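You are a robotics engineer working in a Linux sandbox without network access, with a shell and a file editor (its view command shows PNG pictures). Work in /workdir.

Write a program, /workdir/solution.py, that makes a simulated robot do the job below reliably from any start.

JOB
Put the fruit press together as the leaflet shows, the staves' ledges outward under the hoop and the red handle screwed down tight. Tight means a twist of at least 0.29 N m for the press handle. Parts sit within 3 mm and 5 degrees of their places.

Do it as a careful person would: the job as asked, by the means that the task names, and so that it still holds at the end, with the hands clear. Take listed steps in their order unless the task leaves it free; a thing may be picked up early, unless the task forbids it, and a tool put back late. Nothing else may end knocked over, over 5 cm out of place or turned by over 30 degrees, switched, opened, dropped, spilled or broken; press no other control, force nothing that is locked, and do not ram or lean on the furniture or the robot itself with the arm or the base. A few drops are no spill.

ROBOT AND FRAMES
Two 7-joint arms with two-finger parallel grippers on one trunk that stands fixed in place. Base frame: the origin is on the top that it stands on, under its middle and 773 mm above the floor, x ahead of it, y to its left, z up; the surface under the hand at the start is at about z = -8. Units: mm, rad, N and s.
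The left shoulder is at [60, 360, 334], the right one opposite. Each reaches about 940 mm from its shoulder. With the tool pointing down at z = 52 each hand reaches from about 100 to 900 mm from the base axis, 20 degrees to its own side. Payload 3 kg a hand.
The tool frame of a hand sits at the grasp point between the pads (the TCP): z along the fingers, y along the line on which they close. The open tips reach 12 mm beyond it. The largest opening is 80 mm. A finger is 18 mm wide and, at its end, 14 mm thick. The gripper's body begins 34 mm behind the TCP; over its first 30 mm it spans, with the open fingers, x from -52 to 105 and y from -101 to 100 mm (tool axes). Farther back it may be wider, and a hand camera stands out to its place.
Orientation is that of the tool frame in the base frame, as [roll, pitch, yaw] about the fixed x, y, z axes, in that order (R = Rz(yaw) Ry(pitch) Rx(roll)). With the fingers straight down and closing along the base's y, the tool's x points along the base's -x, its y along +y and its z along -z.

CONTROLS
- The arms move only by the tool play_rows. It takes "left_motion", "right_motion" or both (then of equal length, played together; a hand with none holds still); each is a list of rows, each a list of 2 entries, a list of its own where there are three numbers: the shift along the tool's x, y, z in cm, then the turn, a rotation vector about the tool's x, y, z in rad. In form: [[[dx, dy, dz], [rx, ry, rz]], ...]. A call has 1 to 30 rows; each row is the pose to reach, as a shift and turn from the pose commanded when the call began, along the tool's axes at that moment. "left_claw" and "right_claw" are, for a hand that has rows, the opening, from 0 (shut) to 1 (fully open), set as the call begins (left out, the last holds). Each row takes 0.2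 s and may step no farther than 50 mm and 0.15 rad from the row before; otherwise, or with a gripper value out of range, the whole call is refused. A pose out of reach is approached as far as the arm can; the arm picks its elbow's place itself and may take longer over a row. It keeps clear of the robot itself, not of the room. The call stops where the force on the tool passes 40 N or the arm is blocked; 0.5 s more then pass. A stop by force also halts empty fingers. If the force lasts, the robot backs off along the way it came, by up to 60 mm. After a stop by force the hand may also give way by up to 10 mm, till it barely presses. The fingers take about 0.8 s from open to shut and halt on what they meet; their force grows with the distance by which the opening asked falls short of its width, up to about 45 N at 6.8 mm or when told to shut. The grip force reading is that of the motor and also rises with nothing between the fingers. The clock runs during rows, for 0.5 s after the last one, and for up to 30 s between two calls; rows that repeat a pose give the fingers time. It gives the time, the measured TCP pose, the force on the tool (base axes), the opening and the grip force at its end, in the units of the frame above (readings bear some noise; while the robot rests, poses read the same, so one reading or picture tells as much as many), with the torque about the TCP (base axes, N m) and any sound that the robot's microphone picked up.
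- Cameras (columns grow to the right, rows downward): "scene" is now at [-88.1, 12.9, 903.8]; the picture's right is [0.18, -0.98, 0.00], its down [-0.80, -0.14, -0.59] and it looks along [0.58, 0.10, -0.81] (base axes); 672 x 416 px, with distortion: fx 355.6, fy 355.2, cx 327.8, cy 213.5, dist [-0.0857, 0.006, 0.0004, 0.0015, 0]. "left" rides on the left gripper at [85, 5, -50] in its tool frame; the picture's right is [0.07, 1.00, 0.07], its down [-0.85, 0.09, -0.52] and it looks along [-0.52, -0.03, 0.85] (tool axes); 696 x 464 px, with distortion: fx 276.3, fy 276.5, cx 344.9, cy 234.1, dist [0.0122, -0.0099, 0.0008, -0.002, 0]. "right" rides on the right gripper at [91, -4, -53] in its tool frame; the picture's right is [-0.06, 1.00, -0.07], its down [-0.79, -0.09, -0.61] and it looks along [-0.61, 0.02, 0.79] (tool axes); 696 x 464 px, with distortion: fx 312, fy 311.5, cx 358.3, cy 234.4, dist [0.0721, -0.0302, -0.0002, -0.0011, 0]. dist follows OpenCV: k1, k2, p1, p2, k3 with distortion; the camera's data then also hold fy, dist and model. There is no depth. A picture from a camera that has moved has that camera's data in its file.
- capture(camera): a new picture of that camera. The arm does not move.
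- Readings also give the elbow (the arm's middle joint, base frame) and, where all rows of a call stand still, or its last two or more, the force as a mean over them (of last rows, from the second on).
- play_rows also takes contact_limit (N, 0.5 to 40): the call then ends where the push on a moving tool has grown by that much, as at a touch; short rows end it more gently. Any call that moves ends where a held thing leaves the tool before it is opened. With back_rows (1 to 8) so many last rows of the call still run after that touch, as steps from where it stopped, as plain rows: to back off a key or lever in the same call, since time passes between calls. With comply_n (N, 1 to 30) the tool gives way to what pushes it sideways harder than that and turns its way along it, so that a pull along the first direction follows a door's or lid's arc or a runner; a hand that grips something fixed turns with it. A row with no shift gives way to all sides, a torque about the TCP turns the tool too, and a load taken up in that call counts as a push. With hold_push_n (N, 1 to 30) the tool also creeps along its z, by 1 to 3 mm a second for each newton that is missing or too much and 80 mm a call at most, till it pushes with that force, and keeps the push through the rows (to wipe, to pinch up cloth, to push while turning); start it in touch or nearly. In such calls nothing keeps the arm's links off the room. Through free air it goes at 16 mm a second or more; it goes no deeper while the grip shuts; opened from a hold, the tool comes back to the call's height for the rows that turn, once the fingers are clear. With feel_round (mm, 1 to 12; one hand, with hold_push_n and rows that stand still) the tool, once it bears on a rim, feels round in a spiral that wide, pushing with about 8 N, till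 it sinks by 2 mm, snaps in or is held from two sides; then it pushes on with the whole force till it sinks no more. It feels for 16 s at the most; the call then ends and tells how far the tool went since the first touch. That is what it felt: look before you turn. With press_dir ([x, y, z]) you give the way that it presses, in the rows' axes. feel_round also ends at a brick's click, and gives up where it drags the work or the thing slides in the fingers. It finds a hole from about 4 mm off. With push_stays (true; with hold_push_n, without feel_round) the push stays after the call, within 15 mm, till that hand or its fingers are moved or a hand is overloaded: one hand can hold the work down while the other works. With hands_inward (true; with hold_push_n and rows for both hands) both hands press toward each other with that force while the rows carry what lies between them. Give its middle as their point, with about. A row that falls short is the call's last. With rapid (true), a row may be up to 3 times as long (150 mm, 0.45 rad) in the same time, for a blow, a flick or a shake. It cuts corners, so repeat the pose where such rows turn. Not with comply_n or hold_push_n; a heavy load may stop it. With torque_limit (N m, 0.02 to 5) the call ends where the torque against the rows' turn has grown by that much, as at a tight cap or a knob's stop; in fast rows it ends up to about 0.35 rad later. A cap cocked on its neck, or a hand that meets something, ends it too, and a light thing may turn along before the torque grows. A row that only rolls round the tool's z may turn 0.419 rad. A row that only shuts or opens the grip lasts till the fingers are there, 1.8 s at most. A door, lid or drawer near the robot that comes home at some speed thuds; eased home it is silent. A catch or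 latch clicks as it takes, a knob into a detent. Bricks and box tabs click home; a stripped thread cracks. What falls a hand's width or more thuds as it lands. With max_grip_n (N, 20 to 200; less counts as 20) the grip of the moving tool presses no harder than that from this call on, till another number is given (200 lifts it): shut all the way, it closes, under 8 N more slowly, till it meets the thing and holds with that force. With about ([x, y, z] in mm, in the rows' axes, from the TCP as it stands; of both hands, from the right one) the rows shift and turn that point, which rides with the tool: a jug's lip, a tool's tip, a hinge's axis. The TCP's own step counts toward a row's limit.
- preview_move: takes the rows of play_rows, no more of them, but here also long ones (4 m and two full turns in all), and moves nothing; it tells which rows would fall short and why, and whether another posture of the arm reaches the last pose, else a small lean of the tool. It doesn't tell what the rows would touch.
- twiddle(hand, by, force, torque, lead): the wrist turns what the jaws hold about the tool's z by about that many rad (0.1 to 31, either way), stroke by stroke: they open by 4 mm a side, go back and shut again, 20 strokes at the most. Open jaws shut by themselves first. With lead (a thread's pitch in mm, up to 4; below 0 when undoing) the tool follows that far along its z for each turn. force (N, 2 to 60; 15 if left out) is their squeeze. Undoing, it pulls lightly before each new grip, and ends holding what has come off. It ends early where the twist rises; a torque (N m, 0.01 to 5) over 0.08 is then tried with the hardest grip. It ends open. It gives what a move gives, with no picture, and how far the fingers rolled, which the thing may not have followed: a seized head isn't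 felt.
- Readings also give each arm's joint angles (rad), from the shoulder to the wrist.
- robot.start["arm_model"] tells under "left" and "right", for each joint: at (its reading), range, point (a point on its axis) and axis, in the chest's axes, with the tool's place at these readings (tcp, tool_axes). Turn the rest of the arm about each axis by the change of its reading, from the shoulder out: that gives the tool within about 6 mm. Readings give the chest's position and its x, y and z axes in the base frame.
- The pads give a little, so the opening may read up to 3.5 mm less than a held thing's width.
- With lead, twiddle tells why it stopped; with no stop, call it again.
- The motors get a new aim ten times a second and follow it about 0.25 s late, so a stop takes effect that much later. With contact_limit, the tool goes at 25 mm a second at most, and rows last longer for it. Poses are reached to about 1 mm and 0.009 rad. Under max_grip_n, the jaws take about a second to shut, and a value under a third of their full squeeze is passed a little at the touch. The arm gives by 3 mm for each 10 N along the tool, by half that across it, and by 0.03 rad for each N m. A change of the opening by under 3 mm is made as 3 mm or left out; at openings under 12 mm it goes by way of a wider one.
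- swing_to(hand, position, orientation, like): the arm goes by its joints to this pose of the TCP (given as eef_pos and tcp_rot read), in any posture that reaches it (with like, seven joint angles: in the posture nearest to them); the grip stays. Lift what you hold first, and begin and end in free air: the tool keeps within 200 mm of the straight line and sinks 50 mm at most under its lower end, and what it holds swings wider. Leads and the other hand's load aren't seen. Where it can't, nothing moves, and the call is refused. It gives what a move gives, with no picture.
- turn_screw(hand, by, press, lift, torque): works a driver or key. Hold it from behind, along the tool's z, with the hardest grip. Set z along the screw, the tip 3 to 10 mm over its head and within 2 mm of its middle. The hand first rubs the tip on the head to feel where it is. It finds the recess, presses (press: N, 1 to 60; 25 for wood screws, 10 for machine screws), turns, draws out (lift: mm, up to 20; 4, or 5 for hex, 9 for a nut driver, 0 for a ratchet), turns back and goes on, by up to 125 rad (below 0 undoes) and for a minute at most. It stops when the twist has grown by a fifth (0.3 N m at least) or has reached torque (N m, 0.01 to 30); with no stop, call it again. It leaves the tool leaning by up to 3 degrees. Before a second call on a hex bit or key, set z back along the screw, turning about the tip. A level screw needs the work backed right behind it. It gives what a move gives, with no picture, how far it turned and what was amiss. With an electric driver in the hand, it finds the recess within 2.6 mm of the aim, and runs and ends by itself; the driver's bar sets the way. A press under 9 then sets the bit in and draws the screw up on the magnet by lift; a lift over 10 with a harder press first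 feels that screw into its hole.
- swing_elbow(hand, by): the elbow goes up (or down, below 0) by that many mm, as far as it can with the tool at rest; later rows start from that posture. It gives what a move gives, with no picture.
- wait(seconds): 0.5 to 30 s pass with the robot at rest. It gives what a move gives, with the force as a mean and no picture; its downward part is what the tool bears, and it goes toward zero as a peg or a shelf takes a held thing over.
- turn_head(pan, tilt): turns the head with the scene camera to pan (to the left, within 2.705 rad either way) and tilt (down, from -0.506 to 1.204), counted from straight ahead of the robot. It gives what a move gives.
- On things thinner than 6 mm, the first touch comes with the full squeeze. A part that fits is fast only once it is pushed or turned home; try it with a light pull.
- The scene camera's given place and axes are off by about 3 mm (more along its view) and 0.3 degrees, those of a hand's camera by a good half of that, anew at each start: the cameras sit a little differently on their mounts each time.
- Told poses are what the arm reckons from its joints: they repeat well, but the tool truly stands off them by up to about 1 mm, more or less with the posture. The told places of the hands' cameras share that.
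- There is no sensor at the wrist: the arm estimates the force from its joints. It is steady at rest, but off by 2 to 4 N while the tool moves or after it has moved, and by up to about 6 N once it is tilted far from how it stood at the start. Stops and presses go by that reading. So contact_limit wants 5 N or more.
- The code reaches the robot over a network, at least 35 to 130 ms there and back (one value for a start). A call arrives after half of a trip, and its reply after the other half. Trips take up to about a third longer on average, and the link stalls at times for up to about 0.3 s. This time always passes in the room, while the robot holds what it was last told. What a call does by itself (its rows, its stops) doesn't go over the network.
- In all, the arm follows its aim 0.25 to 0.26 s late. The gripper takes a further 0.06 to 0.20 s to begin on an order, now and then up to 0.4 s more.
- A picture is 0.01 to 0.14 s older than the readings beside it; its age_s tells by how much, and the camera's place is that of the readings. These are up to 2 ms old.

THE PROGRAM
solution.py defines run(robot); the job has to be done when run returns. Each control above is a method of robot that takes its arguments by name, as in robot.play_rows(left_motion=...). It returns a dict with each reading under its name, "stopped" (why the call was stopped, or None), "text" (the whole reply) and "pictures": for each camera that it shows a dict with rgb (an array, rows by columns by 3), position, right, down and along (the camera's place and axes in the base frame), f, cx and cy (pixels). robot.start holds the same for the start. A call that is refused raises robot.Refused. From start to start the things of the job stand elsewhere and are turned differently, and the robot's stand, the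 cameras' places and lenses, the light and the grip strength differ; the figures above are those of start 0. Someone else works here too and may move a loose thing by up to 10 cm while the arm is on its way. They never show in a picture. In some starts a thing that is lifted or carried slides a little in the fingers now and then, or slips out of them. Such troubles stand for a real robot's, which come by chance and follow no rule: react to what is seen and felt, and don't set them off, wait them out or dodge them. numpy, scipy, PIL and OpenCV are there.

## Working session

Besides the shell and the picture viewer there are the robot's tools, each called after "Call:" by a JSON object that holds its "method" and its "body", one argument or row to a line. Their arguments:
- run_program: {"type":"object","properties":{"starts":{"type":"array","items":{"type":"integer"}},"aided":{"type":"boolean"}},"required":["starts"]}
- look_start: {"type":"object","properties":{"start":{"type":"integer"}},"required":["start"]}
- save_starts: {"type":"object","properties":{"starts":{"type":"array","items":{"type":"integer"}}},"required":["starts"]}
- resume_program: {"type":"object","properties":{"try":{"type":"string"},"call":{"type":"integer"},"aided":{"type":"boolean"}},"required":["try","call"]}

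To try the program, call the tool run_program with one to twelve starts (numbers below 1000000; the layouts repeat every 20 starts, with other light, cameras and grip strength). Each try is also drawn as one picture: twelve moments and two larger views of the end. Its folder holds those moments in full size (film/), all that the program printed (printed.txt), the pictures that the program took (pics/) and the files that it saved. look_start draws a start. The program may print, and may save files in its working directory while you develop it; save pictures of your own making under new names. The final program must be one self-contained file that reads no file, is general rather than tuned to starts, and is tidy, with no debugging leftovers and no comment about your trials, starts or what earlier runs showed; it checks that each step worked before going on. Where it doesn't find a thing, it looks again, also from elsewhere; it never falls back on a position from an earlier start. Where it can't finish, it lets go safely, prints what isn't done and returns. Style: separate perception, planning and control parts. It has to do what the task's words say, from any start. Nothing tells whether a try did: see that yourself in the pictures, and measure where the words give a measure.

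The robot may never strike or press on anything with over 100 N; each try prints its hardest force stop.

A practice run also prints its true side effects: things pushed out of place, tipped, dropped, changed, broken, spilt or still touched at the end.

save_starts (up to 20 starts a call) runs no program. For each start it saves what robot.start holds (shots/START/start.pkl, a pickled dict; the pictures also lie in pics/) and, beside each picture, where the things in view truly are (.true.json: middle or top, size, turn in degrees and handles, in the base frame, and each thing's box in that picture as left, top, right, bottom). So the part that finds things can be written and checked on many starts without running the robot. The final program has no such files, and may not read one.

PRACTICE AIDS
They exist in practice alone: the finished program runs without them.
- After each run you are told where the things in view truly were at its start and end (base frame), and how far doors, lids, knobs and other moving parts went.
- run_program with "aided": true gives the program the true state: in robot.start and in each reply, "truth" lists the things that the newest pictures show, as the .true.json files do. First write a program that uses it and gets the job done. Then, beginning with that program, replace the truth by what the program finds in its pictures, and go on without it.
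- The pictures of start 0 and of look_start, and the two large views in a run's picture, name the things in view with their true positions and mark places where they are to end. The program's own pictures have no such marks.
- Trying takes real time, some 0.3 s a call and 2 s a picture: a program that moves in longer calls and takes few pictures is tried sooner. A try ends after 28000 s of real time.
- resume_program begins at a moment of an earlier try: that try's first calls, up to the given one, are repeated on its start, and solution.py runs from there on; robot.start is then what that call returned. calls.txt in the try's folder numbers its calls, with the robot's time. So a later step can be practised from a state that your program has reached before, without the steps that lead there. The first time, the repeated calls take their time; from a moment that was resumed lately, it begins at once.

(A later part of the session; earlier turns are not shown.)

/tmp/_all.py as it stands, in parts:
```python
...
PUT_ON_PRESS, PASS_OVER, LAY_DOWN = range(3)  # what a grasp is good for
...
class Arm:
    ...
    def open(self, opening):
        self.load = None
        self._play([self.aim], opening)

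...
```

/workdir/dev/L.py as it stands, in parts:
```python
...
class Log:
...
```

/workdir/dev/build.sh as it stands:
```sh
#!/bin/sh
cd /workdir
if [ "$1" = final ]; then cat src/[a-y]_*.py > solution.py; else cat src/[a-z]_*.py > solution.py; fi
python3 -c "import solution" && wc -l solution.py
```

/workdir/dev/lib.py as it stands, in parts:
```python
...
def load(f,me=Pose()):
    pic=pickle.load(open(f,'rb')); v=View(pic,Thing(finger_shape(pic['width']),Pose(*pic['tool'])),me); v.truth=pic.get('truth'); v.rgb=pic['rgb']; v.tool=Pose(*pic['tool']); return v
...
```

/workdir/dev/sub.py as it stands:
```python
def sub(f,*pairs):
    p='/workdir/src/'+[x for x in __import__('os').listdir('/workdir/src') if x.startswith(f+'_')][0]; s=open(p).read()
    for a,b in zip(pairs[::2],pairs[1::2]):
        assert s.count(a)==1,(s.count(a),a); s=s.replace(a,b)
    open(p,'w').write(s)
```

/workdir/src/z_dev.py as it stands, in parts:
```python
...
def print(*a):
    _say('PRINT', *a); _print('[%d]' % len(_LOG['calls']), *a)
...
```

```bash
cd /workdir/dev; cat sub.py; python3 - <<'E'
from sub import sub
sub('a', "import copy\n", "import contextlib\nimport copy\n")
sub('e', '''@dataclasses.dataclass
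class Grasp:
    pose: Pose
    width: float  # of the thing between the pads
    opening: float  # on the way in
    slack: float  # how far short of the pose the fingers still hold
    purpose: int = PUT_ON_PRESS
    cost: float = 0.0
''', '''class Grasp:
    """A tool pose, the width between the pads there, the opening on the way in, and the slack: how far short
    of the pose the fingers still hold."""

    def __init__(self, pose, width, opening, slack, purpose=PUT_ON_PRESS, cost=0.0):
        self.pose, self.width, self.opening, self.slack = pose, width, opening, slack
        self.purpose, self.cost = purpose, cost
''')
E
./build.sh; cat t28.py; time python3 t28.py 2>&1 | tail -40
```

```text
def sub(f,*pairs):
    p='/workdir/src/'+[x for x in __import__('os').listdir('/workdir/src') if x.startswith(f+'_')][0]; s=open(p).read()
    for a,b in zip(pairs[::2],pairs[1::2]):
        assert s.count(a)==1,(s.count(a),a); s=s.replace(a,b)
    open(p,'w').write(s)
1763 solution.py
from L import *
# scores of fit_seated on empty seats: use the previous step's check view
import collections
S=collections.defaultdict(list); O=assembly_order()
for l in logs('018')[:5]:
    k=0
    for j,f in enumerate(l.fits):
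        if f[1]=='check_seated':
            pan=T(l.fits[j-1][4]); k=len(f[5])-1; v=l.view(f[2][0]); press=[pan]+[pan.rider(*s) for s in O[:k+1]]
            if k+1<len(O) and (k>8 or k%4==0):
                g=pan.rider(*O[k+1]); S[g.shape.name].append(round(fit_seated(g,[v],press).score,2))
            if k>=11:
                g=pan.rider(*O[k]); p=fit_seated(g,[v],press[:-1]); S['+'+g.shape.name].append('%.2f/%.0f/%.0f'%(p.score,(p.middle-g.middle)[2],np.degrees(p.tilt)))
for k,v in S.items(): print(k,*v)
stave -0.07 0.12 0.16 0.07 0.0 0.12 0.15 0.24 0.04 0.15 0.18 0.11 0.14 0.16 0.16 0.16 0.09 0.21 0.23
hoop 0.11 0.12 0.12 0.18
pressing plate 0.05 0.08 0.04 0.1
+hoop 0.59/3/3 0.74/0/0 0.67/0/0 0.69/7/6
block 0.21 0.22 0.13 0.13 0.2 0.07 0.18 0.2
+pressing plate 0.63/-0/1 0.44/16/6 0.41/15/6 0.67/-0/1
+block 0.57/2/2 0.59/-0/0 0.62/1/1 0.64/-0/0 0.59/1/2 0.59/1/2 0.61/1/2 0.66/1/1
washer 0.17 0.18 0.11 0.13
handle 0.11 0.13 0.07 0.11
+washer 0.65/2/2 0.66/1/2 0.64/1/2 0.78/1/3
+handle 0.65/0/1 0.59/-0/1 0.55/0/2 0.66/-0/2
real	0m8.230s
user	0m7.562s
sys	0m0.661s
```

Call:
{"method": "run_program", "body": {
  "starts": [0,1,2,3,4,5],
  "aided": true
}}

```text
start 0: the program ran to its end; ended at 765 s after 485 calls; force stops 0; side effects: none; picture: runs/025_start0/film.png
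truly, at the start (base frame, mm): fruit press pan middle [571.0, 49.0, 67.0], turned 111.0 degrees; press drain plate middle [552.0, 426.0, 28.0], turned -160.0 degrees; press stave middle [409.0, -303.0, 41.0], turned 84.0 degrees; press stave middle [400.0, -226.0, 41.0], turned 93.0 degrees; press stave middle [399.0, -159.0, 41.0], turned 81.0 degrees; press stave middle [477.0, -318.0, 41.0], turned 88.0 degrees; press stave middle [512.0, -237.0, 41.0], turned 86.0 degrees; press stave middle [468.0, -151.0, 41.0], turned 107.0 degrees; press stave middle [556.0, -312.0, 41.0], turned 102.0 degrees; press stave middle [586.0, -241.0, 41.0], turned 92.0 degrees; press stave middle [551.0, -154.0, 41.0], turned 95.0 degrees; press stave middle [661.0, -226.0, 41.0], turned 101.0 degrees; press hoop middle [376.0, 427.0, 6.0], turned -153.0 degrees; pressing plate middle [527.0, 293.0, 13.0], turned 2.0 degrees; round press block middle [666.0, 306.0, 6.0], turned -122.0 degrees; round press block middle [537.0, 525.0, 3.0], turned -147.0 degrees
truly, at the end (base frame, mm): fruit press pan middle [571.0, 49.0, 67.0], turned 111.0 degrees; press drain plate middle [565.0, 47.0, 33.0], turned -159.0 degrees; press stave middle [605.0, 79.0, 46.0], turned 128.0 degrees; press stave middle [548.0, 94.0, 46.0], turned -159.0 degrees; press stave middle [579.0, 97.0, 46.0], turned 164.0 degrees; press stave middle [607.0, 20.0, 46.0], turned 57.0 degrees; press stave middle [583.0, 0.0, 46.0], turned 21.0 degrees; press stave middle [616.0, 50.0, 46.0], turned 92.0 degrees; press stave middle [526.0, 16.0, 46.0], turned -51.0 degrees; press stave middle [515.0, 45.0, 46.0], turned -87.0 degrees; press stave middle [552.0, -2.0, 46.0], turned -15.0 degrees; press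 stave middle [524.0, 75.0, 46.0], turned -123.0 degrees; press hoop middle [564.0, 48.0, 67.0], turned -70.0 degrees; pressing plate middle [566.0, 47.0, 75.0], turned 6.0 degrees; round press block middle [565.0, 48.0, 96.0], turned -119.0 degrees; round press block middle [566.0, 47.0, 109.0], turned 158.0 degrees
twist [0.79, 0.66]
[480] Not seen in place at the end: block
last step 16 calls 485 real 1028

start 1: the program ran to its end; ended at 655 s after 394 calls; force stops 0; side effects: none; picture: runs/025_start1/film.png
truly, at the start (base frame, mm): fruit press pan middle [584.0, -1.0, 70.0], turned 115.0 degrees; press drain plate middle [672.0, 335.0, 30.0], turned -50.0 degrees; press stave middle [482.0, -367.0, 44.0], turned 77.0 degrees; press stave middle [449.0, -278.0, 44.0], turned 94.0 degrees; press stave middle [448.0, -202.0, 44.0], turned 84.0 degrees; press stave middle [516.0, -375.0, 44.0], turned 95.0 degrees; press stave middle [514.0, -300.0, 44.0], turned 85.0 degrees; press stave middle [544.0, -215.0, 44.0], turned 87.0 degrees; press stave middle [597.0, -367.0, 44.0], turned 74.0 degrees; press stave middle [590.0, -300.0, 44.0], turned 86.0 degrees; press stave middle [620.0, -218.0, 44.0], turned 87.0 degrees; press stave middle [676.0, -298.0, 44.0], turned 94.0 degrees; press hoop middle [520.0, 347.0, 8.0], turned 111.0 degrees; pressing plate middle [581.0, 223.0, 15.0], turned -76.0 degrees; round press block middle [741.0, 242.0, 8.0], turned 148.0 degrees; round press block middle [769.0, 462.0, 0.0], turned -78.0 degrees
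truly, at the end (base frame, mm): fruit press pan middle [584.0, -1.0, 70.0], turned 115.0 degrees; press drain plate middle [579.0, -4.0, 35.0], turned -45.0 degrees; press stave middle [617.0, 31.0, 48.0], turned 133.0 degrees; press stave middle [558.0, 43.0, 49.0], turned -155.0 degrees; press stave middle [589.0, 47.0, 49.0], turned 169.0 degrees; press stave middle [630.0, 2.0, 48.0], turned 97.0 degrees; press stave middle [624.0, -29.0, 48.0], turned 61.0 degrees; press stave middle [601.0, -51.0, 48.0], turned 24.0 degrees; press stave middle [541.0, -39.0, 48.0], turned -47.0 degrees; press stave middle [569.0, -54.0, 48.0], turned -11.0 degrees; press stave middle [528.0, -10.0, 48.0], turned -83.0 degrees; press stave middle [534.0, 22.0, 49.0], turned -120.0 degrees; press hoop middle [579.0, -5.0, 69.0], turned 114.0 degrees; pressing plate middle [580.0, -4.0, 79.0], turned -72.0 degrees; round press block middle [579.0, -3.0, 113.0], turned 152.0 degrees; round press block middle [580.0, -3.0, 100.0], turned -104.0 degrees
[315] washer: the left arm was stopped: stopped in row 6 (left hand): the arm was blocked; the commanded pose is now the measured one
[322] washer: the left arm was stopped: stopped in row 6 (left hand): the arm was blocked; the commanded pose is now the measured one
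[328] washer: the left arm does not reach that far
[336] washer: the left arm was stopped: stopped in row 6 (left hand): the arm was blocked; the commanded pose is now the measured one
[342] washer: the left arm does not reach that far
[349] washer: the left arm was stopped: stopped in row 6 (left hand): the arm was blocked; the commanded pose is now the measured one
[355] washer: the left arm does not reach that far
[363] washer: the left arm was stopped: stopped in row 6 (left hand): the arm was blocked; the commanded pose is now the measured one
[369] washer: the left arm does not reach that far
[376] washer: the left arm was stopped: stopped in row 7 (left hand): the arm was blocked; the commanded pose is now the measured one
[382] washer: the left arm does not reach that far
[390] washer: the left arm was stopped: stopped in row 8 (left hand): the arm was blocked; the commanded pose is now the measured one
[390] Stopped: the washer failed 12 times. Not done: washer, handle
last step 15 calls 394 real 578

start 2: the program ran to its end; ended at 802 s after 513 calls; force stops 0; side effects: none; picture: runs/025_start2/film.png
truly, at the start (base frame, mm): fruit press pan middle [471.0, -31.0, 74.0], turned 104.0 degrees; press drain plate middle [534.0, 299.0, 36.0], turned -123.0 degrees; press stave middle [327.0, -411.0, 48.0], turned 89.0 degrees; press stave middle [341.0, -338.0, 48.0], turned 103.0 degrees; press stave middle [367.0, -246.0, 48.0], turned 84.0 degrees; press stave middle [444.0, -403.0, 48.0], turned 104.0 degrees; press stave middle [434.0, -334.0, 48.0], turned 84.0 degrees; press stave middle [459.0, -248.0, 48.0], turned 81.0 degrees; press stave middle [480.0, -426.0, 48.0], turned 73.0 degrees; press stave middle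 [486.0, -340.0, 48.0], turned 73.0 degrees; press stave middle [517.0, -263.0, 48.0], turned 84.0 degrees; press stave middle [558.0, -349.0, 48.0], turned 68.0 degrees; press hoop middle [387.0, 367.0, 12.0], turned 89.0 degrees; pressing plate middle [500.0, 207.0, 21.0], turned -131.0 degrees; round press block middle [637.0, 141.0, 13.0], turned -153.0 degrees; round press block middle [657.0, 225.0, 13.0], turned 62.0 degrees
truly, at the end (base frame, mm): fruit press pan middle [472.0, -31.0, 74.0], turned 104.0 degrees; press drain plate middle [466.0, -33.0, 40.0], turned -119.0 degrees; press stave middle [509.0, -6.0, 53.0], turned 122.0 degrees; press stave middle [454.0, 17.0, 53.0], turned -165.0 degrees; press stave middle [485.0, 15.0, 53.0], turned 158.0 degrees; press stave middle [505.0, -65.0, 53.0], turned 50.0 degrees; press stave middle [517.0, -36.0, 53.0], turned 86.0 degrees; press stave middle [478.0, -82.0, 53.0], turned 14.0 degrees; press stave middle [447.0, -80.0, 53.0], turned -22.0 degrees; press stave middle [422.0, -60.0, 53.0], turned -58.0 degrees; press stave middle [415.0, -29.0, 53.0], turned -94.0 degrees; press stave middle [427.0, 0.0, 53.0], turned -130.0 degrees; press hoop middle [466.0, -33.0, 74.0], turned 104.0 degrees; pressing plate middle [467.0, -33.0, 83.0], turned -127.0 degrees; round press block middle [467.0, -33.0, 117.0], turned -150.0 degrees; round press block middle [466.0, -34.0, 104.0], turned 65.0 degrees
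[338] washer: the fingers met something on their way in
[357] washer: the fingers met something on their way in
twist [0.82, 0.88]
[509] Not seen in place at the end: block, washer
last step 16 calls 513 real 1131

start 3: the program ran to its end; ended at 818 s after 518 calls; force stops 0; side effects: none; picture: runs/025_start3/film.png
truly, at the start (base frame, mm): fruit press pan middle [509.0, 59.0, 69.0], turned 86.0 degrees; press drain plate middle [580.0, 394.0, 29.0], turned 137.0 degrees; press stave middle [397.0, -326.0, 43.0], turned 83.0 degrees; press stave middle [400.0, -240.0, 43.0], turned 98.0 degrees; press stave middle [435.0, -172.0, 43.0], turned 86.0 degrees; press stave middle [473.0, -341.0, 43.0], turned 92.0 degrees; press stave middle [510.0, -251.0, 43.0], turned 92.0 degrees; press stave middle [481.0, -176.0, 43.0], turned 85.0 degrees; press stave middle [566.0, -334.0, 43.0], turned 88.0 degrees; press stave middle [548.0, -269.0, 43.0], turned 86.0 degrees; press stave middle [588.0, -166.0, 43.0], turned 95.0 degrees; press stave middle [629.0, -256.0, 43.0], turned 88.0 degrees; press hoop middle [376.0, 404.0, 6.0], turned -160.0 degrees; pressing plate middle [467.0, 281.0, 14.0], turned 112.0 degrees; round press block middle [643.0, 248.0, 7.0], turned 90.0 degrees; round press block middle [641.0, 317.0, 7.0], turned 94.0 degrees
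truly, at the end (base frame, mm): fruit press pan middle [509.0, 59.0, 69.0], turned 86.0 degrees; press drain plate middle [503.0, 59.0, 34.0], turned 141.0 degrees; press stave middle [537.0, 98.0, 47.0], turned 140.0 degrees; press stave middle [508.0, 110.0, 47.0], turned 176.0 degrees; press stave middle [554.0, 71.0, 47.0], turned 104.0 degrees; press stave middle [552.0, 40.0, 47.0], turned 67.0 degrees; press stave middle [500.0, 9.0, 47.0], turned -5.0 degrees; press stave middle [531.0, 16.0, 47.0], turned 31.0 degrees; press stave middle [454.0, 47.0, 47.0], turned -75.0 degrees; press stave middle [471.0, 20.0, 47.0], turned -40.0 degrees; press stave middle [455.0, 79.0, 47.0], turned -112.0 degrees; press stave middle [477.0, 103.0, 47.0], turned -148.0 degrees; press hoop middle [504.0, 61.0, 68.0], turned -94.0 degrees; pressing plate middle [504.0, 59.0, 78.0], turned 116.0 degrees; round press block middle [503.0, 59.0, 98.0], turned 95.0 degrees; round press block middle [503.0, 59.0, 112.0], turned 98.0 degrees
twist [0.65, 0.86]
[514] Not seen in place at the end: washer
last step 16 calls 518 real 1099

start 4: the program ran to its end; ended at 740 s after 466 calls; force stops 0; side effects: none; picture: runs/025_start4/film.png
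truly, at the start (base frame, mm): fruit press pan middle [585.0, -59.0, 70.0], turned 81.0 degrees; press drain plate middle [631.0, 362.0, 31.0], turned -135.0 degrees; press stave middle [424.0, -409.0, 44.0], turned 98.0 degrees; press stave middle [421.0, -313.0, 44.0], turned 76.0 degrees; press stave middle [456.0, -243.0, 44.0], turned 85.0 degrees; press stave middle [499.0, -400.0, 44.0], turned 94.0 degrees; press stave middle [502.0, -349.0, 44.0], turned 101.0 degrees; press stave middle [554.0, -241.0, 44.0], turned 65.0 degrees; press stave middle [568.0, -407.0, 44.0], turned 75.0 degrees; press stave middle [581.0, -342.0, 44.0], turned 93.0 degrees; press stave middle [624.0, -253.0, 44.0], turned 81.0 degrees; press stave middle [662.0, -324.0, 44.0], turned 81.0 degrees; press hoop middle [468.0, 391.0, 5.0], turned -169.0 degrees; pressing plate middle [612.0, 188.0, 15.0], turned 50.0 degrees; round press block middle [719.0, 190.0, 8.0], turned -77.0 degrees; round press block middle [722.0, 301.0, 8.0], turned 144.0 degrees
truly, at the end (base frame, mm): fruit press pan middle [585.0, -59.0, 70.0], turned 79.0 degrees; press drain plate middle [580.0, -58.0, 35.0], turned -133.0 degrees; press stave middle [618.0, -23.0, 49.0], turned 133.0 degrees; press stave middle [589.0, -9.0, 49.0], turned 169.0 degrees; press stave middle [631.0, -52.0, 49.0], turned 97.0 degrees; press stave middle [624.0, -83.0, 49.0], turned 61.0 degrees; press stave middle [601.0, -104.0, 49.0], turned 25.0 degrees; press stave middle [570.0, -108.0, 49.0], turned -11.0 degrees; press stave middle [542.0, -93.0, 49.0], turned -46.0 degrees; press stave middle [528.0, -65.0, 49.0], turned -83.0 degrees; press stave middle [536.0, -34.0, 49.0], turned -119.0 degrees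; press stave middle [558.0, -12.0, 49.0], turned -155.0 degrees; press hoop middle [579.0, -56.0, 71.0], turned -101.0 degrees; pressing plate middle [580.0, -58.0, 79.0], turned 54.0 degrees; round press block middle [579.0, -58.0, 99.0], turned -75.0 degrees; round press block middle [580.0, -57.0, 113.0], turned 146.0 degrees
twist [0.74, 0.77]
[461] Not seen in place at the end: hoop, pressing plate
last step 16 calls 466 real 989

start 5: the program ran to its end; ended at 685 s after 451 calls; force stops 0; side effects: none; picture: runs/025_start5/film.png
truly, at the start (base frame, mm): fruit press pan middle [523.0, 70.0, 70.0], turned 105.0 degrees; press drain plate middle [496.0, 453.0, 29.0], turned -22.0 degrees; press stave middle [407.0, -341.0, 43.0], turned 103.0 degrees; press stave middle [394.0, -249.0, 43.0], turned 98.0 degrees; press stave middle [432.0, -151.0, 43.0], turned 80.0 degrees; press stave middle [483.0, -333.0, 43.0], turned 95.0 degrees; press stave middle [476.0, -254.0, 43.0], turned 103.0 degrees; press stave middle [478.0, -159.0, 43.0], turned 94.0 degrees; press stave middle [557.0, -317.0, 43.0], turned 101.0 degrees; press stave middle [559.0, -234.0, 43.0], turned 86.0 degrees; press stave middle [553.0, -164.0, 43.0], turned 77.0 degrees; press stave middle [635.0, -226.0, 43.0], turned 96.0 degrees; press hoop middle [383.0, 383.0, 5.0], turned -69.0 degrees; pressing plate middle [497.0, 307.0, 13.0], turned 70.0 degrees; round press block middle [598.0, 286.0, 5.0], turned -121.0 degrees; round press block middle [593.0, 357.0, 5.0], turned 53.0 degrees
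truly, at the end (base frame, mm): fruit press pan middle [523.0, 70.0, 70.0], turned 105.0 degrees; press drain plate middle [517.0, 68.0, 34.0], turned -18.0 degrees; press stave middle [537.0, 119.0, 48.0], turned 159.0 degrees; press stave middle [504.0, 119.0, 48.0], turned -165.0 degrees; press stave middle [562.0, 97.0, 48.0], turned 122.0 degrees; press stave middle [531.0, 16.0, 48.0], turned 15.0 degrees; press stave middle [571.0, 65.0, 48.0], turned 86.0 degrees; press stave middle [559.0, 34.0, 48.0], turned 51.0 degrees; press stave middle [498.0, 18.0, 48.0], turned -21.0 degrees; press stave middle [464.0, 71.0, 48.0], turned -93.0 degrees; press stave middle [471.0, 38.0, 48.0], turned -57.0 degrees; press stave middle [476.0, 102.0, 48.0], turned -129.0 degrees; press hoop middle [515.0, 69.0, 71.0], turned -77.0 degrees; pressing plate middle [517.0, 68.0, 79.0], turned 73.0 degrees; round press block middle [517.0, 69.0, 101.0], turned -132.0 degrees; round press block middle [517.0, 69.0, 115.0], turned 57.0 degrees
twist [0.73, 0.82]
[447] Not seen in place at the end: washer
last step 16 calls 451 real 888
```

```bash
cd /workdir/dev; ./lg 025_1 296 330 260
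```

```text
[296] l 1 {left_claw: 0.75} t=475 [580.5 -2.7 114.9] [3.128 -0.014 0.599] F [0.4 0.6 1.4] Tz 0.1 w 60.3 0.2 q [0.2 0.6 0.4 1.9 -0.4 0.7 -1.7] 
[297] l 3 t=476 [580.7 -2.4 169.9] [3.128 -0.014 0.601] F [-0.4 1.4 0.3] Tz 0.09 w 60.3 0.1 q [0.2 0.5 0.5 1.9 -0.3 0.8 -1.7] 
[298] capture left
[298] fit track_pan pan 0.70 [579.13 -3.4 -7.61] moved [ 0.23 -0.3 0. ] tilt 0.0 yaw 24.4
[298] fit fit_seated block 0.56 [579.65 -3.17 92.04] moved [0.29 0.15 0.26] tilt 0.4 yaw 24.4
[298] fit fit_seated block 0.55 [580.98 -2.72 93.48] moved [0.3 0.48 0.31] tilt 1.7 yaw 24.4
[298] STEP 14 block
[299] l 11 {left_claw: 0.78} t=479 [741.9 242.6 189.4] [-3.14 0.005 0.524] F [0.3 1.2 0.7] Tz 0.08 w 63.4 0.1 q [-0.2 0.6 0.4 1.6 -0.3 1.0 -2.3] 
[300] l 7 t=481 [741.9 242.1 41.2] [-3.14 0.005 0.522] F [0.5 0.3 1.4] Tz 0.1 w 63.4 0.1 q [-0.1 0.9 0.3 1.6 -0.4 0.8 -2.2] 
[301] capture left
[301] fit look_closely block 0.73 [741.86 241.96 0.53] moved [ 0.15 0.01 -0. ] tilt 0.5 yaw -0.0
[301] fit look_closely block 0.73 [741.43 241.99 0.17] moved [-0.43 0.02 -0.36] tilt 0.5 yaw -0.0
[301] GRIP left block purpose 0 cost -1.5 w 46.6 open 62.6 slack 4.0 at [ 0. -0. 14.22] lean 0.01
[302] l 2 t=482 [741.4 242.0 34.4] [3.131 0.0 0.524] F [0.2 0.8 1.1] Tz 0.09 w 63.4 0.1 q [-0.1 0.9 0.3 1.6 -0.4 0.7 -2.2] 
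[303] l 7 {act_limit: 7} t=484 [741.5 242.2 13.8] [3.135 0.0 0.524] F [1.0 0.6 3.1] Tz -0.03 w 63.4 0.1 q [-0.1 0.9 0.3 1.6 -0.4 0.7 -2.2] 
[304] l 1 {left_claw: 0.0} t=486 [741.7 241.7 13.7] [3.138 -0.002 0.524] F [-0.5 1.5 3.8] Tz 0.06 w 46.8 40.6 q [-0.1 0.9 0.3 1.6 -0.4 0.7 -2.2] 
[305] l 17 t=490 [579.5 -3.9 180.3] [-3.141 0.002 0.597] F [1.3 1.9 0.5] Tz 0.12 w 46.8 40.6 q [0.2 0.5 0.5 1.9 -0.3 0.9 -1.7] 
[306] l 2 t=491 [579.7 -3.5 180.2] [-3.141 0.002 0.597] F [1.3 1.9 0.5] Tz 0.1 w 46.8 40.8 q [0.2 0.5 0.5 1.9 -0.3 0.9 -1.7] 
[307] capture left
[307] fit fit_held block 0.67 [579.91 -3.83 166.75] moved [-0.19 -0.24 -0.24] tilt 0.3 yaw 3.6
[307] fit fit_held block 0.66 [579.81 -3.84 166.67] moved [-0.1 -0.14 -0.04] tilt 0.2 yaw 5.8
[307] fit track_pan pan 0.71 [579.37 -3.54 -7.61] moved [ 0.07 -0.29 0. ] tilt 0.0 yaw 24.4
[308] l 2 t=492 [579.3 -3.1 161.1] [-3.141 0.002 0.597] F [0.4 0.0 2.0] Tz 0.09 w 46.8 41.0 q [0.2 0.5 0.5 1.9 -0.3 0.8 -1.7] 
[309] l 12 {act_limit: 6} t=495 [579.6 -3.1 119.3] [-3.141 0.002 0.597] F [0.4 1.3 2.3] Tz -0.11 w 46.8 41.0 q [0.2 0.6 0.5 1.9 -0.4 0.7 -1.7] row 12 (left hand): the force on the tool changed by as much as was asked; the commanded pose now l
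[310] l 1 {left_claw: 0.76} t=496 [579.6 -3.0 119.2] [-3.141 0.002 0.597] F [0.3 1.5 1.8] Tz -0.11 w 60.8 0.0 q [0.2 0.6 0.5 1.9 -0.4 0.8 -1.7] 
[311] l 3 t=498 [579.9 -2.8 169.8] [-3.141 0.002 0.597] F [-0.1 0.2 -0.8] Tz 0.08 w 60.8 0.1 q [0.2 0.5 0.5 1.9 -0.3 0.8 -1.7] 
[312] capture left
[312] fit track_pan pan 0.71 [579.41 -3.8 -7.61] moved [ 0.06 -0.35 0. ] tilt 0.0 yaw 24.4
[312] fit fit_seated block 0.68 [580.2 -2.77 106.56] moved [0.07 0.19 0.12] tilt 1.2 yaw 24.4
[312] fit fit_seated block 0.67 [580.29 -2.72 106.66] moved [-0.2 0.16 -0.11] tilt 1.3 yaw 24.4
[312] STEP 15 washer
[313] l 13 {left_claw: 0.54} t=502 [324.1 278.1 190.0] [-3.106 0.003 0.519] F [0.7 0.1 0.6] Tz 0.12 w 43.7 0.1 q [-0.2 -0.7 0.7 3.0 0.6 0.8 -2.7] 
[314] l 8 t=504 [325.4 278.1 93.0] [-3.105 0.011 0.522] F [0.6 0.6 0.9] Tz 0.07 w 43.7 0.0 q [-0.8 -0.6 1.5 3.0 1.2 0.7 -3.1] row 6 (left hand): the arm was blocked; the commanded pose is now the measured one
[315] l 2 t=505 [325.4 278.2 93.2] [-3.105 0.011 0.522] F [0.5 0.6 0.8] Tz 0.07 w 43.7 0.0 q [-0.8 -0.6 1.5 3.0 1.2 0.7 -3.1] 
[315] PRINT washer: the left arm was stopped: row 6 (left hand): the arm was blocked; the commanded pose is now the measured one
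[316] l 1 {left_claw: 0.62} t=506 [325.4 278.2 93.1] [-3.105 0.011 0.522] F [0.5 0.6 0.8] Tz 0.05 w 49.7 0.0 q [-0.8 -0.6 1.5 3.0 1.2 0.7 -3.1] 
[317] l 5 t=508 [324.8 278.5 190.0] [-3.105 0.011 0.522] F [-0.1 0.0 0.1] Tz 0.1 w 49.7 0.0 q [-0.5 -1.0 1.1 3.0 0.9 1.1 -3.0] 
[318] l 3 t=509 [325.3 278.8 250.1] [-3.105 0.011 0.522] F [0.1 0.4 0.5] Tz 0.01 w 49.7 0.0 q [-0.5 -1.1 0.9 2.9 0.8 1.3 -2.9] 
[319] swing l 0 t=511 [325.6 278.4 250.0] [-3.109 0.01 0.52] F [0.5 0.7 1.1] Tz 0.15 w 49.7 0.0 q [0.4 -0.8 -0.1 3.0 -0.1 1.0 -2.3] 
[320] l 9 {left_claw: 0.54} t=514 [324.2 278.3 190.3] [-3.11 -0.023 1.309] F [-0.3 0.5 1.5] Tz 0.06 w 43.7 0.0 q [-0.2 -0.7 0.7 3.0 0.5 0.8 -1.9] 
[321] l 8 t=516 [325.2 278.3 91.6] [-3.11 -0.024 1.308] F [0.4 0.8 1.0] Tz 0.1 w 43.7 0.0 q [-0.8 -0.7 1.6 3.0 1.3 0.7 -2.4] row 6 (left hand): the arm was blocked; the commanded pose is now the measured one
[322] l 2 t=518 [325.2 278.3 91.6] [-3.11 -0.024 1.309] F [0.3 0.9 1.0] Tz 0.13 w 43.7 0.1 q [-0.8 -0.7 1.6 3.0 1.3 0.7 -2.4] 
[322] PRINT washer: the left arm was stopped: row 6 (left hand): the arm was blocked; the commanded pose is now the measured one
[323] l 1 {left_claw: 0.62} t=519 [325.2 278.3 91.6] [-3.11 -0.024 1.309] F [0.4 0.9 1.0] Tz 0.11 w 49.7 0.0 q [-0.8 -0.7 1.6 3.0 1.3 0.7 -2.4] 
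[324] l 5 t=520 [324.1 278.6 190.7] [-3.11 -0.024 1.309] F [0.6 0.3 0.5] Tz 0.17 w 49.7 0.0 q [-0.5 -1.0 1.1 3.0 1.0 1.1 -2.2] 
[325] l 3 t=521 [324.4 279.4 251.3] [-3.11 -0.024 1.309] F [0.6 0.3 1.3] Tz 0.05 w 49.7 0.0 q [-0.5 -1.1 0.9 2.9 0.8 1.3 -2.2] 
[326] swing l 0 t=524 [324.4 279.6 251.1] [-3.108 -0.021 1.308] F [0.6 0.5 1.7] Tz 0.18 w 49.7 0.2 q [0.3 -0.8 -0.0 3.0 -0.0 1.0 -1.5] 
[327] l 15 {left_claw: 0.54} t=527 [324.9 277.9 190.1] [-3.116 0.024 -0.267] F [0.7 1.1 1.9] Tz 0.04 w 43.7 0.0 q [0.8 -0.7 -0.6 3.0 -0.6 0.8 -2.7] 
[328] l 8 t=529 [325.5 278.1 72.9] [-3.116 0.024 -0.266] F [0.2 1.3 0.1] Tz -0.08 w 43.7 0.0 q [1.4 -0.1 -1.3 3.0 -0.7 0.2 -2.6] 
[328] PRINT washer: the left arm does not reach that far
[329] l 1 {left_claw: 0.62} t=530 [325.5 278.0 72.9] [-3.116 0.024 -0.266] F [0.3 1.2 0.0] Tz 0.0 w 49.7 0.1 q [1.4 -0.1 -1.3 3.0 -0.7 0.2 -2.6] 
[330] l 6 t=532 [325.3 278.4 189.8] [-3.115 0.022 -0.267] F [0.0 0.4 0.5] Tz -0.03 w 49.7 0.2 q [1.0 -0.8 -0.9 3.0 -0.8 0.9 -2.6] 
```

```bash
cd /workdir/dev; ./lg 025_2 326 378 230 | grep -v "fit track_pan"
```

```text
[326] l 16 t=515 [466.0 -33.5 183.8] [-3.137 0.007 0.599] F [0.4 0.9 0.0] Tz -0.11 w 46.1 34.4 q [0.6 0.3 0.2 2.1 -0.1 0.7 -1.7] 
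[327] l 2 t=516 [466.3 -33.2 183.8] [-3.134 0.007 0.599] F [0.3 0.9 0.0] Tz -0.12 w 46.1 33.4 q [0.6 0.3 0.2 2.1 -0.1 0.7 -1.7] 
[328] capture left
[328] fit fit_held block 0.70 [465.78 -33.45 170.82] moved [0.25 0.24 0.22] tilt 0.8 yaw 2.9
[328] fit fit_held block 0.69 [465.87 -33.4 170.88] moved [0.02 0.19 0.19] tilt 0.7 yaw 3.5
[329] l 2 t=517 [467.0 -32.5 165.6] [-3.134 -0.005 0.598] F [0.4 1.0 -0.7] Tz 0.05 w 46.1 34.0 q [0.6 0.3 0.2 2.2 -0.1 0.7 -1.7] 
[330] l 12 {act_limit: 6} t=520 [467.1 -32.5 123.3] [-3.134 -0.005 0.598] F [0.2 1.6 0.7] Tz -0.04 w 46.1 33.6 q [0.6 0.4 0.1 2.2 -0.1 0.6 -1.7] row 12 (left hand): the force on the tool changed by as much as was asked; the comman
[331] l 1 {left_claw: 0.75} t=521 [467.0 -32.5 123.3] [-3.134 -0.005 0.598] F [0.1 1.5 0.4] Tz -0.05 w 60.1 0.1 q [0.6 0.4 0.1 2.2 -0.1 0.6 -1.7] 
[332] l 3 t=522 [466.9 -32.7 175.0] [-3.134 -0.005 0.598] F [-0.1 1.2 -0.5] Tz -0.09 w 60.1 0.1 q [0.6 0.3 0.2 2.2 -0.1 0.7 -1.7] 
[333] capture left
[333] fit fit_seated block 0.60 [467.83 -31.75 111.41] moved [ 0.7 -0. 0.75] tilt 1.6 yaw 14.2
[333] fit fit_seated block 0.60 [468.18 -31.81 111.69] moved [0.33 0.73 1.05] tilt 2.3 yaw 14.3
[333] STEP 15 washer
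[334] l 8 {left_claw: 0.54} t=525 [393.1 146.1 194.5] [3.11 -0.035 0.527] F [1.2 0.9 -1.0] Tz -0.08 w 43.0 0.0 q [0.5 -0.2 0.1 2.7 0.0 0.6 -2.0] 
[335] l 8 t=528 [393.3 146.4 37.9] [3.112 -0.033 0.527] F [-1.0 2.3 -0.6] Tz -0.12 w 43.0 0.0 q [0.5 0.3 0.0 2.7 -0.2 0.1 -1.9] 
[336] capture left
[336] fit look_closely washer 0.70 [394.72 148.86 -0.73] moved [1.02 0.41 0.9 ] tilt 2.5 yaw 0.2
[336] GRIP left washer purpose 0 cost -1.3 w 27.2 open 43.2 slack 3.2 at [ 0. 0. 14.37] lean 0.04
[337] l 2 t=529 [396.5 148.5 33.9] [-3.119 0.035 0.525] F [0.7 1.5 -0.1] Tz -0.03 w 43.0 0.1 q [0.4 0.3 0.2 2.7 -0.1 0.2 -2.0] 
[338] l 7 {act_limit: 7} t=530 [395.8 148.1 18.2] [-3.117 0.035 0.525] F [0.0 1.9 -0.4] Tz 0.01 w 43.0 0.1 q [0.4 0.4 0.1 2.7 -0.2 0.2 -1.9] row 6 (left hand): the force on the tool changed by as much as was asked; the commanded p
[338] PRINT washer: the fingers met something on their way in
[339] l 1 {left_claw: 0.61} t=531 [395.8 148.0 18.3] [-3.119 0.035 0.525] F [-0.5 2.0 0.7] Tz 0.04 w 49.1 0.1 q [0.4 0.4 0.1 2.7 -0.2 0.2 -1.9] 
[340] l 9 t=534 [395.8 148.5 194.6] [-3.119 0.035 0.525] F [0.0 1.7 -0.6] Tz 0.08 w 49.1 0.2 q [0.3 -0.2 0.3 2.7 0.1 0.7 -2.1] 
[341] l 8 {left_claw: 1.0} t=536 [404.9 294.9 299.3] [-3.138 -0.361 0.504] F [0.4 1.3 0.0] Tz -0.04 w 79.9 0.0 q [0.1 -0.7 0.2 2.9 -0.2 0.7 -2.2] 
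[342] l 2 t=537 [404.9 294.9 299.3] [-3.138 -0.361 0.504] F [0.3 1.3 -0.1] Tz -0.05 w 79.9 0.1 q [0.1 -0.7 0.2 2.9 -0.2 0.7 -2.2] 
[343] capture left
[344] l 8 {left_claw: 1.0} t=539 [576.9 325.4 297.3] [-3.14 -0.162 0.501] F [-0.2 2.1 -0.3] Tz -0.04 w 79.9 0.1 q [0.1 -0.1 0.0 2.3 -0.1 0.8 -2.5] 
[345] l 2 t=540 [576.9 325.4 297.3] [-3.14 -0.162 0.503] F [-0.3 2.1 -0.3] Tz -0.04 w 79.9 0.0 q [0.1 -0.1 0.0 2.3 -0.1 0.8 -2.5] 
[346] capture left
[347] l 5 {left_claw: 1.0} t=544 [543.6 295.9 299.3] [3.138 -0.361 0.506] F [0.5 2.1 0.5] Tz -0.1 w 79.9 0.0 q [0.1 -0.3 0.1 2.5 -0.4 0.6 -2.2] 
[348] l 2 t=546 [543.8 296.1 299.2] [3.138 -0.36 0.506] F [0.5 2.1 0.5] Tz -0.11 w 79.9 0.0 q [0.1 -0.2 0.1 2.5 -0.3 0.6 -2.2] 
[349] capture left
[350] l 8 {left_claw: 1.0} t=548 [716.2 325.2 297.3] [-3.138 -0.166 0.503] F [-0.9 2.2 0.7] Tz -0.06 w 79.9 0.0 q [0.0 0.3 0.0 1.8 -0.1 0.9 -2.5] 
[351] l 2 t=549 [716.1 325.5 298.4] [-3.138 -0.166 0.503] F [-0.4 2.2 0.8] Tz 0.0 w 79.9 0.0 q [0.0 0.3 0.0 1.8 -0.1 0.9 -2.5] 
[352] capture left
[353] l 13 {left_claw: 0.54} t=556 [393.4 146.9 194.9] [-3.129 -0.04 -0.258] F [1.3 2.3 -0.7] Tz -0.07 w 43.0 0.0 q [0.3 -0.2 0.3 2.7 0.1 0.6 -2.9] 
[354] l 8 t=558 [393.2 146.7 38.3] [-3.129 -0.039 -0.258] F [0.3 0.5 -0.8] Tz 0.06 w 43.0 0.1 q [0.4 0.3 0.1 2.7 -0.5 0.1 -2.4] 
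[355] capture left
[355] fit look_closely washer 0.69 [394.83 147.62 -1.27] moved [0.25 0.02 0.08] tilt 0.2 yaw 0.0
[355] fit look_closely washer 0.64 [394.4 147.66 -1.75] moved [-0.43 0.04 -0.48] tilt 1.2 yaw 0.0
[355] GRIP left washer purpose 0 cost -0.6 w 27.2 open 43.2 slack 3.2 at [-0. -0. 14.38] lean 0.02
[356] l 2 t=559 [395.1 148.0 32.7] [3.131 0.018 -0.258] F [0.5 1.1 -1.1] Tz -0.03 w 43.0 0.1 q [0.2 0.3 0.2 2.7 -0.4 0.2 -2.6] 
[357] l 7 {act_limit: 7} t=561 [394.7 148.5 19.2] [3.135 0.018 -0.258] F [0.4 2.1 -0.8] Tz 0.02 w 43.0 0.0 q [0.3 0.4 0.2 2.7 -0.4 0.1 -2.5] row 6 (left hand): the force on the tool changed by as much as was asked; the commanded p
[357] PRINT washer: the fingers met something on their way in
[358] l 1 {left_claw: 0.61} t=562 [394.8 148.4 19.3] [3.135 0.018 -0.258] F [0.6 2.1 -0.7] Tz -0.12 w 49.0 0.1 q [0.3 0.4 0.2 2.7 -0.4 0.1 -2.5] 
[359] l 9 t=564 [394.2 148.0 194.9] [3.133 0.018 -0.258] F [1.1 2.1 -0.8] Tz -0.23 w 49.0 0.0 q [0.1 -0.2 0.5 2.7 0.2 0.7 -3.0] 
[360] l 12 {left_claw: 1.0} t=567 [405.9 294.7 298.5] [-3.14 -0.359 0.501] F [0.3 1.2 0.4] Tz -0.17 w 79.9 0.0 q [-0.2 -0.8 0.5 2.9 0.2 0.7 -2.5] 
[361] l 2 t=568 [406.0 294.6 298.5] [-3.14 -0.359 0.499] F [0.3 1.2 0.4] Tz -0.17 w 79.9 0.1 q [-0.2 -0.8 0.5 2.9 0.2 0.7 -2.5] 
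[362] capture left
[363] l 8 {left_claw: 1.0} t=570 [577.4 324.6 296.9] [-3.136 -0.161 0.501] F [0.8 2.6 0.0] Tz -0.13 w 79.9 0.1 q [-0.4 -0.1 0.5 2.3 -0.0 0.8 -2.5] 
[364] l 2 t=571 [577.3 324.6 296.9] [-3.138 -0.161 0.501] F [0.7 2.7 -0.1] Tz -0.14 w 79.9 0.0 q [-0.4 -0.1 0.5 2.3 -0.0 0.8 -2.5] 
[365] capture left
[366] l 11 {left_claw: 0.54} t=578 [393.9 146.6 194.3] [3.114 0.012 1.316] F [-0.5 2.0 0.5] Tz -0.08 w 43.0 0.1 q [-0.2 -0.3 0.8 2.7 0.4 0.6 -1.5] 
[367] l 8 t=580 [394.1 146.3 36.7] [3.117 0.012 1.314] F [0.3 0.9 0.1] Tz 0.0 w 43.0 0.0 q [-0.1 0.4 0.5 2.7 -0.8 0.2 -0.6] 
[368] capture left
[368] fit look_closely washer 0.63 [394.07 147.56 -1.65] moved [0.67 1.15 1. ] tilt 3.3 yaw 0.3
[368] GRIP left washer purpose 0 cost -0.7 w 27.2 open 43.2 slack 3.2 at [ 0. 0. 14.38] lean 0.06
[369] l 2 t=581 [394.7 148.8 32.5] [-3.126 0.054 1.314] F [0.0 0.8 -0.4] Tz 0.04 w 43.0 0.2 q [-0.2 0.4 0.5 2.6 -0.8 0.2 -0.7] 
[370] l 7 {act_limit: 7} t=583 [394.6 148.3 11.7] [-3.126 0.054 1.316] F [0.7 2.0 0.1] Tz 0.03 w 43.0 0.0 q [-0.1 0.5 0.4 2.6 -0.9 0.2 -0.7] 
[371] l 1 {left_claw: 0.0} t=584 [394.6 148.3 11.7] [-3.128 0.054 1.316] F [0.6 1.4 -0.5] Tz 0.0 w 27.2 33.7 q [-0.1 0.5 0.4 2.6 -0.9 0.2 -0.7] 
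[372] l 15 t=588 [466.3 -32.8 184.4] [-3.14 0.002 0.6] F [0.1 2.0 -1.3] Tz -0.09 w 27.2 33.6 q [-1.4 -0.4 2.2 2.1 0.5 0.8 -2.1] 
[373] l 2 t=589 [466.2 -32.6 184.4] [-3.14 0.0 0.6] F [0.2 2.0 -1.2] Tz -0.09 w 27.2 33.7 q [-1.4 -0.4 2.2 2.1 0.5 0.8 -2.1] 
[374] capture left
[374] fit fit_held washer 0.71 [465.83 -32.76 170.92] moved [0.79 0.27 0.49] tilt 2.6 yaw -38.0
[374] fit fit_held washer 0.69 [465.98 -32.64 171.05] moved [-0.07 0.03 0.03] tilt 2.7 yaw -44.1
[375] l 2 t=590 [467.2 -32.7 165.4] [-3.131 0.049 0.6] F [0.2 1.9 -0.9] Tz -0.09 w 27.2 34.2 q [-1.5 -0.5 2.2 2.1 0.6 0.8 -2.2] 
[376] l 9 {act_limit: 6} t=593 [466.6 -32.3 137.0] [-3.129 0.049 0.6] F [0.6 1.1 -1.1] Tz -0.05 w 27.2 33.7 q [-1.5 -0.5 2.3 2.1 0.7 0.8 -2.2] 
[377] l 1 {left_claw: 0.52} t=594 [466.6 -32.4 136.9] [-3.129 0.049 0.6] F [0.6 1.1 -0.8] Tz -0.04 w 41.0 0.1 q [-1.5 -0.5 2.3 2.1 0.7 0.8 -2.2] 
[378] l 2 t=594 [467.0 -32.5 174.1] [-3.129 0.049 0.6] F [0.3 2.5 -1.2] Tz -0.1 w 41.0 0.1 q [-1.5 -0.5 2.2 2.1 0.6 0.9 -2.2] 
```

```bash
cd /workdir/dev; cat ik.py | head -60; python3 - <<'E'
from L import *
l=Log('025_2')
print(l.calls[337][2]['text'][:900])
print(l.calls[356][2]['left_joint angles'],l.calls[356][2]['left_elbow'], l.calls[369][2]['left_joint angles'])
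import pickle
s=pickle.load(open('/workdir/runs/025_start2/log.pkl','rb'))['start']
m=s['arm_model']['left']
print(m)
E
grep -n "washer" ../runs/018_start2/log.txt | head; ls ../runs | grep 018; grep "find_parts washer" ../runs/0*_start*/log.txt | awk '{print $1,$5,$6,$7,$8}' | sort | awk -F: '!s[$1]++' | tail -30
```

```text
from L import *
from scipy.optimize import least_squares
l=Log('018_1'); M=l.L['start']['arm_model']; CH=np.array([0,0,334.])
def fk(h,q,pts=False):
    m=M[h]; P=Pose(); J=[]
    for a,p,ax,x in zip(m['at'],m['point'],m['axis'],q):
        J.append(P(np.array(p)+CH)); P=P@Pose().turned(turn(np.array(ax)*(x-a)),np.array(p)+CH)
    t=P@Pose(np.array(m['tcp'])+CH,turn(rotvec(np.array(m['tool_axes']).T)))
    return (t,J) if pts else t
def ik(h,pose):
    rg=np.array(M[h]['range']); side=1 if h=='left' else -1; best=None
    az=-side*heading(pose.p-[60,360*side,0])
    for q7 in (-2.8,-.8,1.2):
        q0=np.array([az,-.2,0,2.2,0,.9,q7])
        def f(q):
            t=fk(h,q); return np.r_[(t.p-pose.p)/100,rotvec(pose.R.T@t.R),.01*q[2],.02*((q-rg.mean(1))/np.diff(rg)[:,0]*2)**9]
        r=least_squares(f,q0,bounds=rg.T,max_nfev=60)
        if best is None or r.cost<best.cost: best=r
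    return best.x,norm(best.fun[:6])
if __name__=='__main__':
  for H,psi,tilt in (((600,-100,300),-1.57,.785),((620,-100,300),-2.0,.6),((620,-100,300),-1.57,.6)):
    print(H,psi,tilt)
    G=Pose(H,tool_axes(psi,np.pi/2-tilt)); print(' giver',*ik('right',G),fk('right',ik('right',G)[0],1)[1][4])
    for k in range(8):
        R=np.stack([-G.z,-G.y,-G.x],1)@turn(k*np.pi/4*Z); S=Pose(G.p+40*G.x,R)
        print('  ',k,*ik('left',S@Pose((0,0,91),tool_axes(0,.16))))
clock: 530.4
left_eef_pos: [395.8, 148.1, 18.2]
left_tcp_rot: [-3.117, 0.035, 0.525]
left_contact_force: [0.0, 1.9, -0.4]
left_torque: [-0.1, 0.18, 0.01]
left_width: 43.0
left_finger_force: 0.1
left_joint angles: [0.391, 0.368, 0.122, 2.656, -0.169, 0.159, -1.943]
left_elbow: [231.7, 278.1, 598.9]
right_eef_pos: [469.5, -500.7, 329.0]
right_tcp_rot: [3.142, 0.005, -1.569]
right_contact_force: [-1.2, 0.7, 0.7]
right_torque: [0.14, -0.12, -0.05]
right_width: 0.0
right_finger_force: 27.0
right_joint angles: [-0.555, -0.347, 0.209, 2.44, 0.087, 1.045, -1.972]
right_elbow: [41.9, -329.0, 659.2]
left joints allow a turn about the tool's z of: [2.443, -5.061]
chest position: [0.1, 0.1, 334.0]
chest axes: [[1.0, 0.0, 0.0], [0.0, 1.0, 0.0], [0.0, 0.0, 1.0]]
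head pan, tilt: [-0.03, 1.011]
stopped in row 6 (left hand): the force on the tool changed by as much as was asked; the commanded pose now li
[0.267, 0.375, 0.194, 2.66, -0.433, 0.143, -2.522] [240.0, 294.1, 598.1] [-0.072, 0.464, 0.422, 2.611, -0.855, 0.173, -0.667]
{'at': [0.21258, 0.19286, 0.07418, 1.98618, -0.01745, 0.96307, 0.29566], 'range': [[-2.86234, 2.86234], [-1.72788, 1.72788], [-2.86234, 2.86234], [0.10472, 3.03687], [-2.86234, 2.86234], [-0.57596, 3.12414], [-3.64774, 2.07694]], 'point': [[60.0, 360.0, 0.0], [60.0, 360.0, 0.0], [119.2, 347.2, 310.2], [196.9, 324.2, 294.4], [543.9, 220.1, 142.9], [543.9, 220.1, 142.9], [628.1, 194.5, 35.9]], 'axis': [[0.0, 0.0, -1.0], [0.2109, 0.9775, 0.0], [-0.1874, 0.0404, -0.9815], [0.2815, 0.9595, -0.0142], [-0.7854, 0.2389, 0.571], [0.2911, 0.9567, 0.0002], [-0.0001, -0.0001, 1.0]], 'slides': [False, False, False, False, False, False, False], 'tcp': [628.2, 194.5, -64.1], 'tool_axes': [[-1.0, -0.0003, -0.0001], [-0.0003, 1.0, 0.0001], [0.0001, 0.0001, -1.0]]}
49:[38] fit find_flat_parts washer 0.63 [393.7  148.48  -1.96] moved [-0.61  1.51  1.6 ] tilt 5.3 yaw 0.1
50:[38] fit find_flat_parts washer 0.54 [613.25 415.5    7.  ] moved [ 1.41 -0.66 -1.45] tilt 5.7 yaw 0.0
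496:[314] STEP 15 washer
500:[317] fit look_closely washer 0.59 [395.2  149.94   0.2 ] moved [0.34 0.11 0.58] tilt 2.6 yaw 0.1
507:[323] fit fit_held washer 0.74 [440.17  36.74 169.74] moved [-0.4  -0.12 -0.36] tilt 2.7 yaw -39.7
508:[323] fit fit_held washer 0.74 [439.76  36.47 169.43] moved [0.17 0.05 0.04] tilt 2.0 yaw -40.6
516:[328] fit check_seated washer 0.66 [441.29  38.09 124.42] moved [-0.15  0.15  0.68] tilt 3.3 yaw 15.9
018_start0
018_start1
018_start2
018_start3
018_start4
018_start6
018_start7
018_start8
018_start9
../runs/025_start0/log.txt:[23] 0.47 [636.63 522.27 5.71]
../runs/025_start1/log.txt:[23] 0.66 [323.84 278.92 -6.57]
../runs/025_start2/log.txt:[23] 0.41 [161.1 75.32 15.96]
../runs/025_start3/log.txt:[23] 0.42 [557.2 380.19 -5.61]
../runs/025_start4/log.txt:[23] 0.56 [718.35 398.08 11.
../runs/025_start5/log.txt:[23] 0.53 [573.2 506.98 4.67]
```

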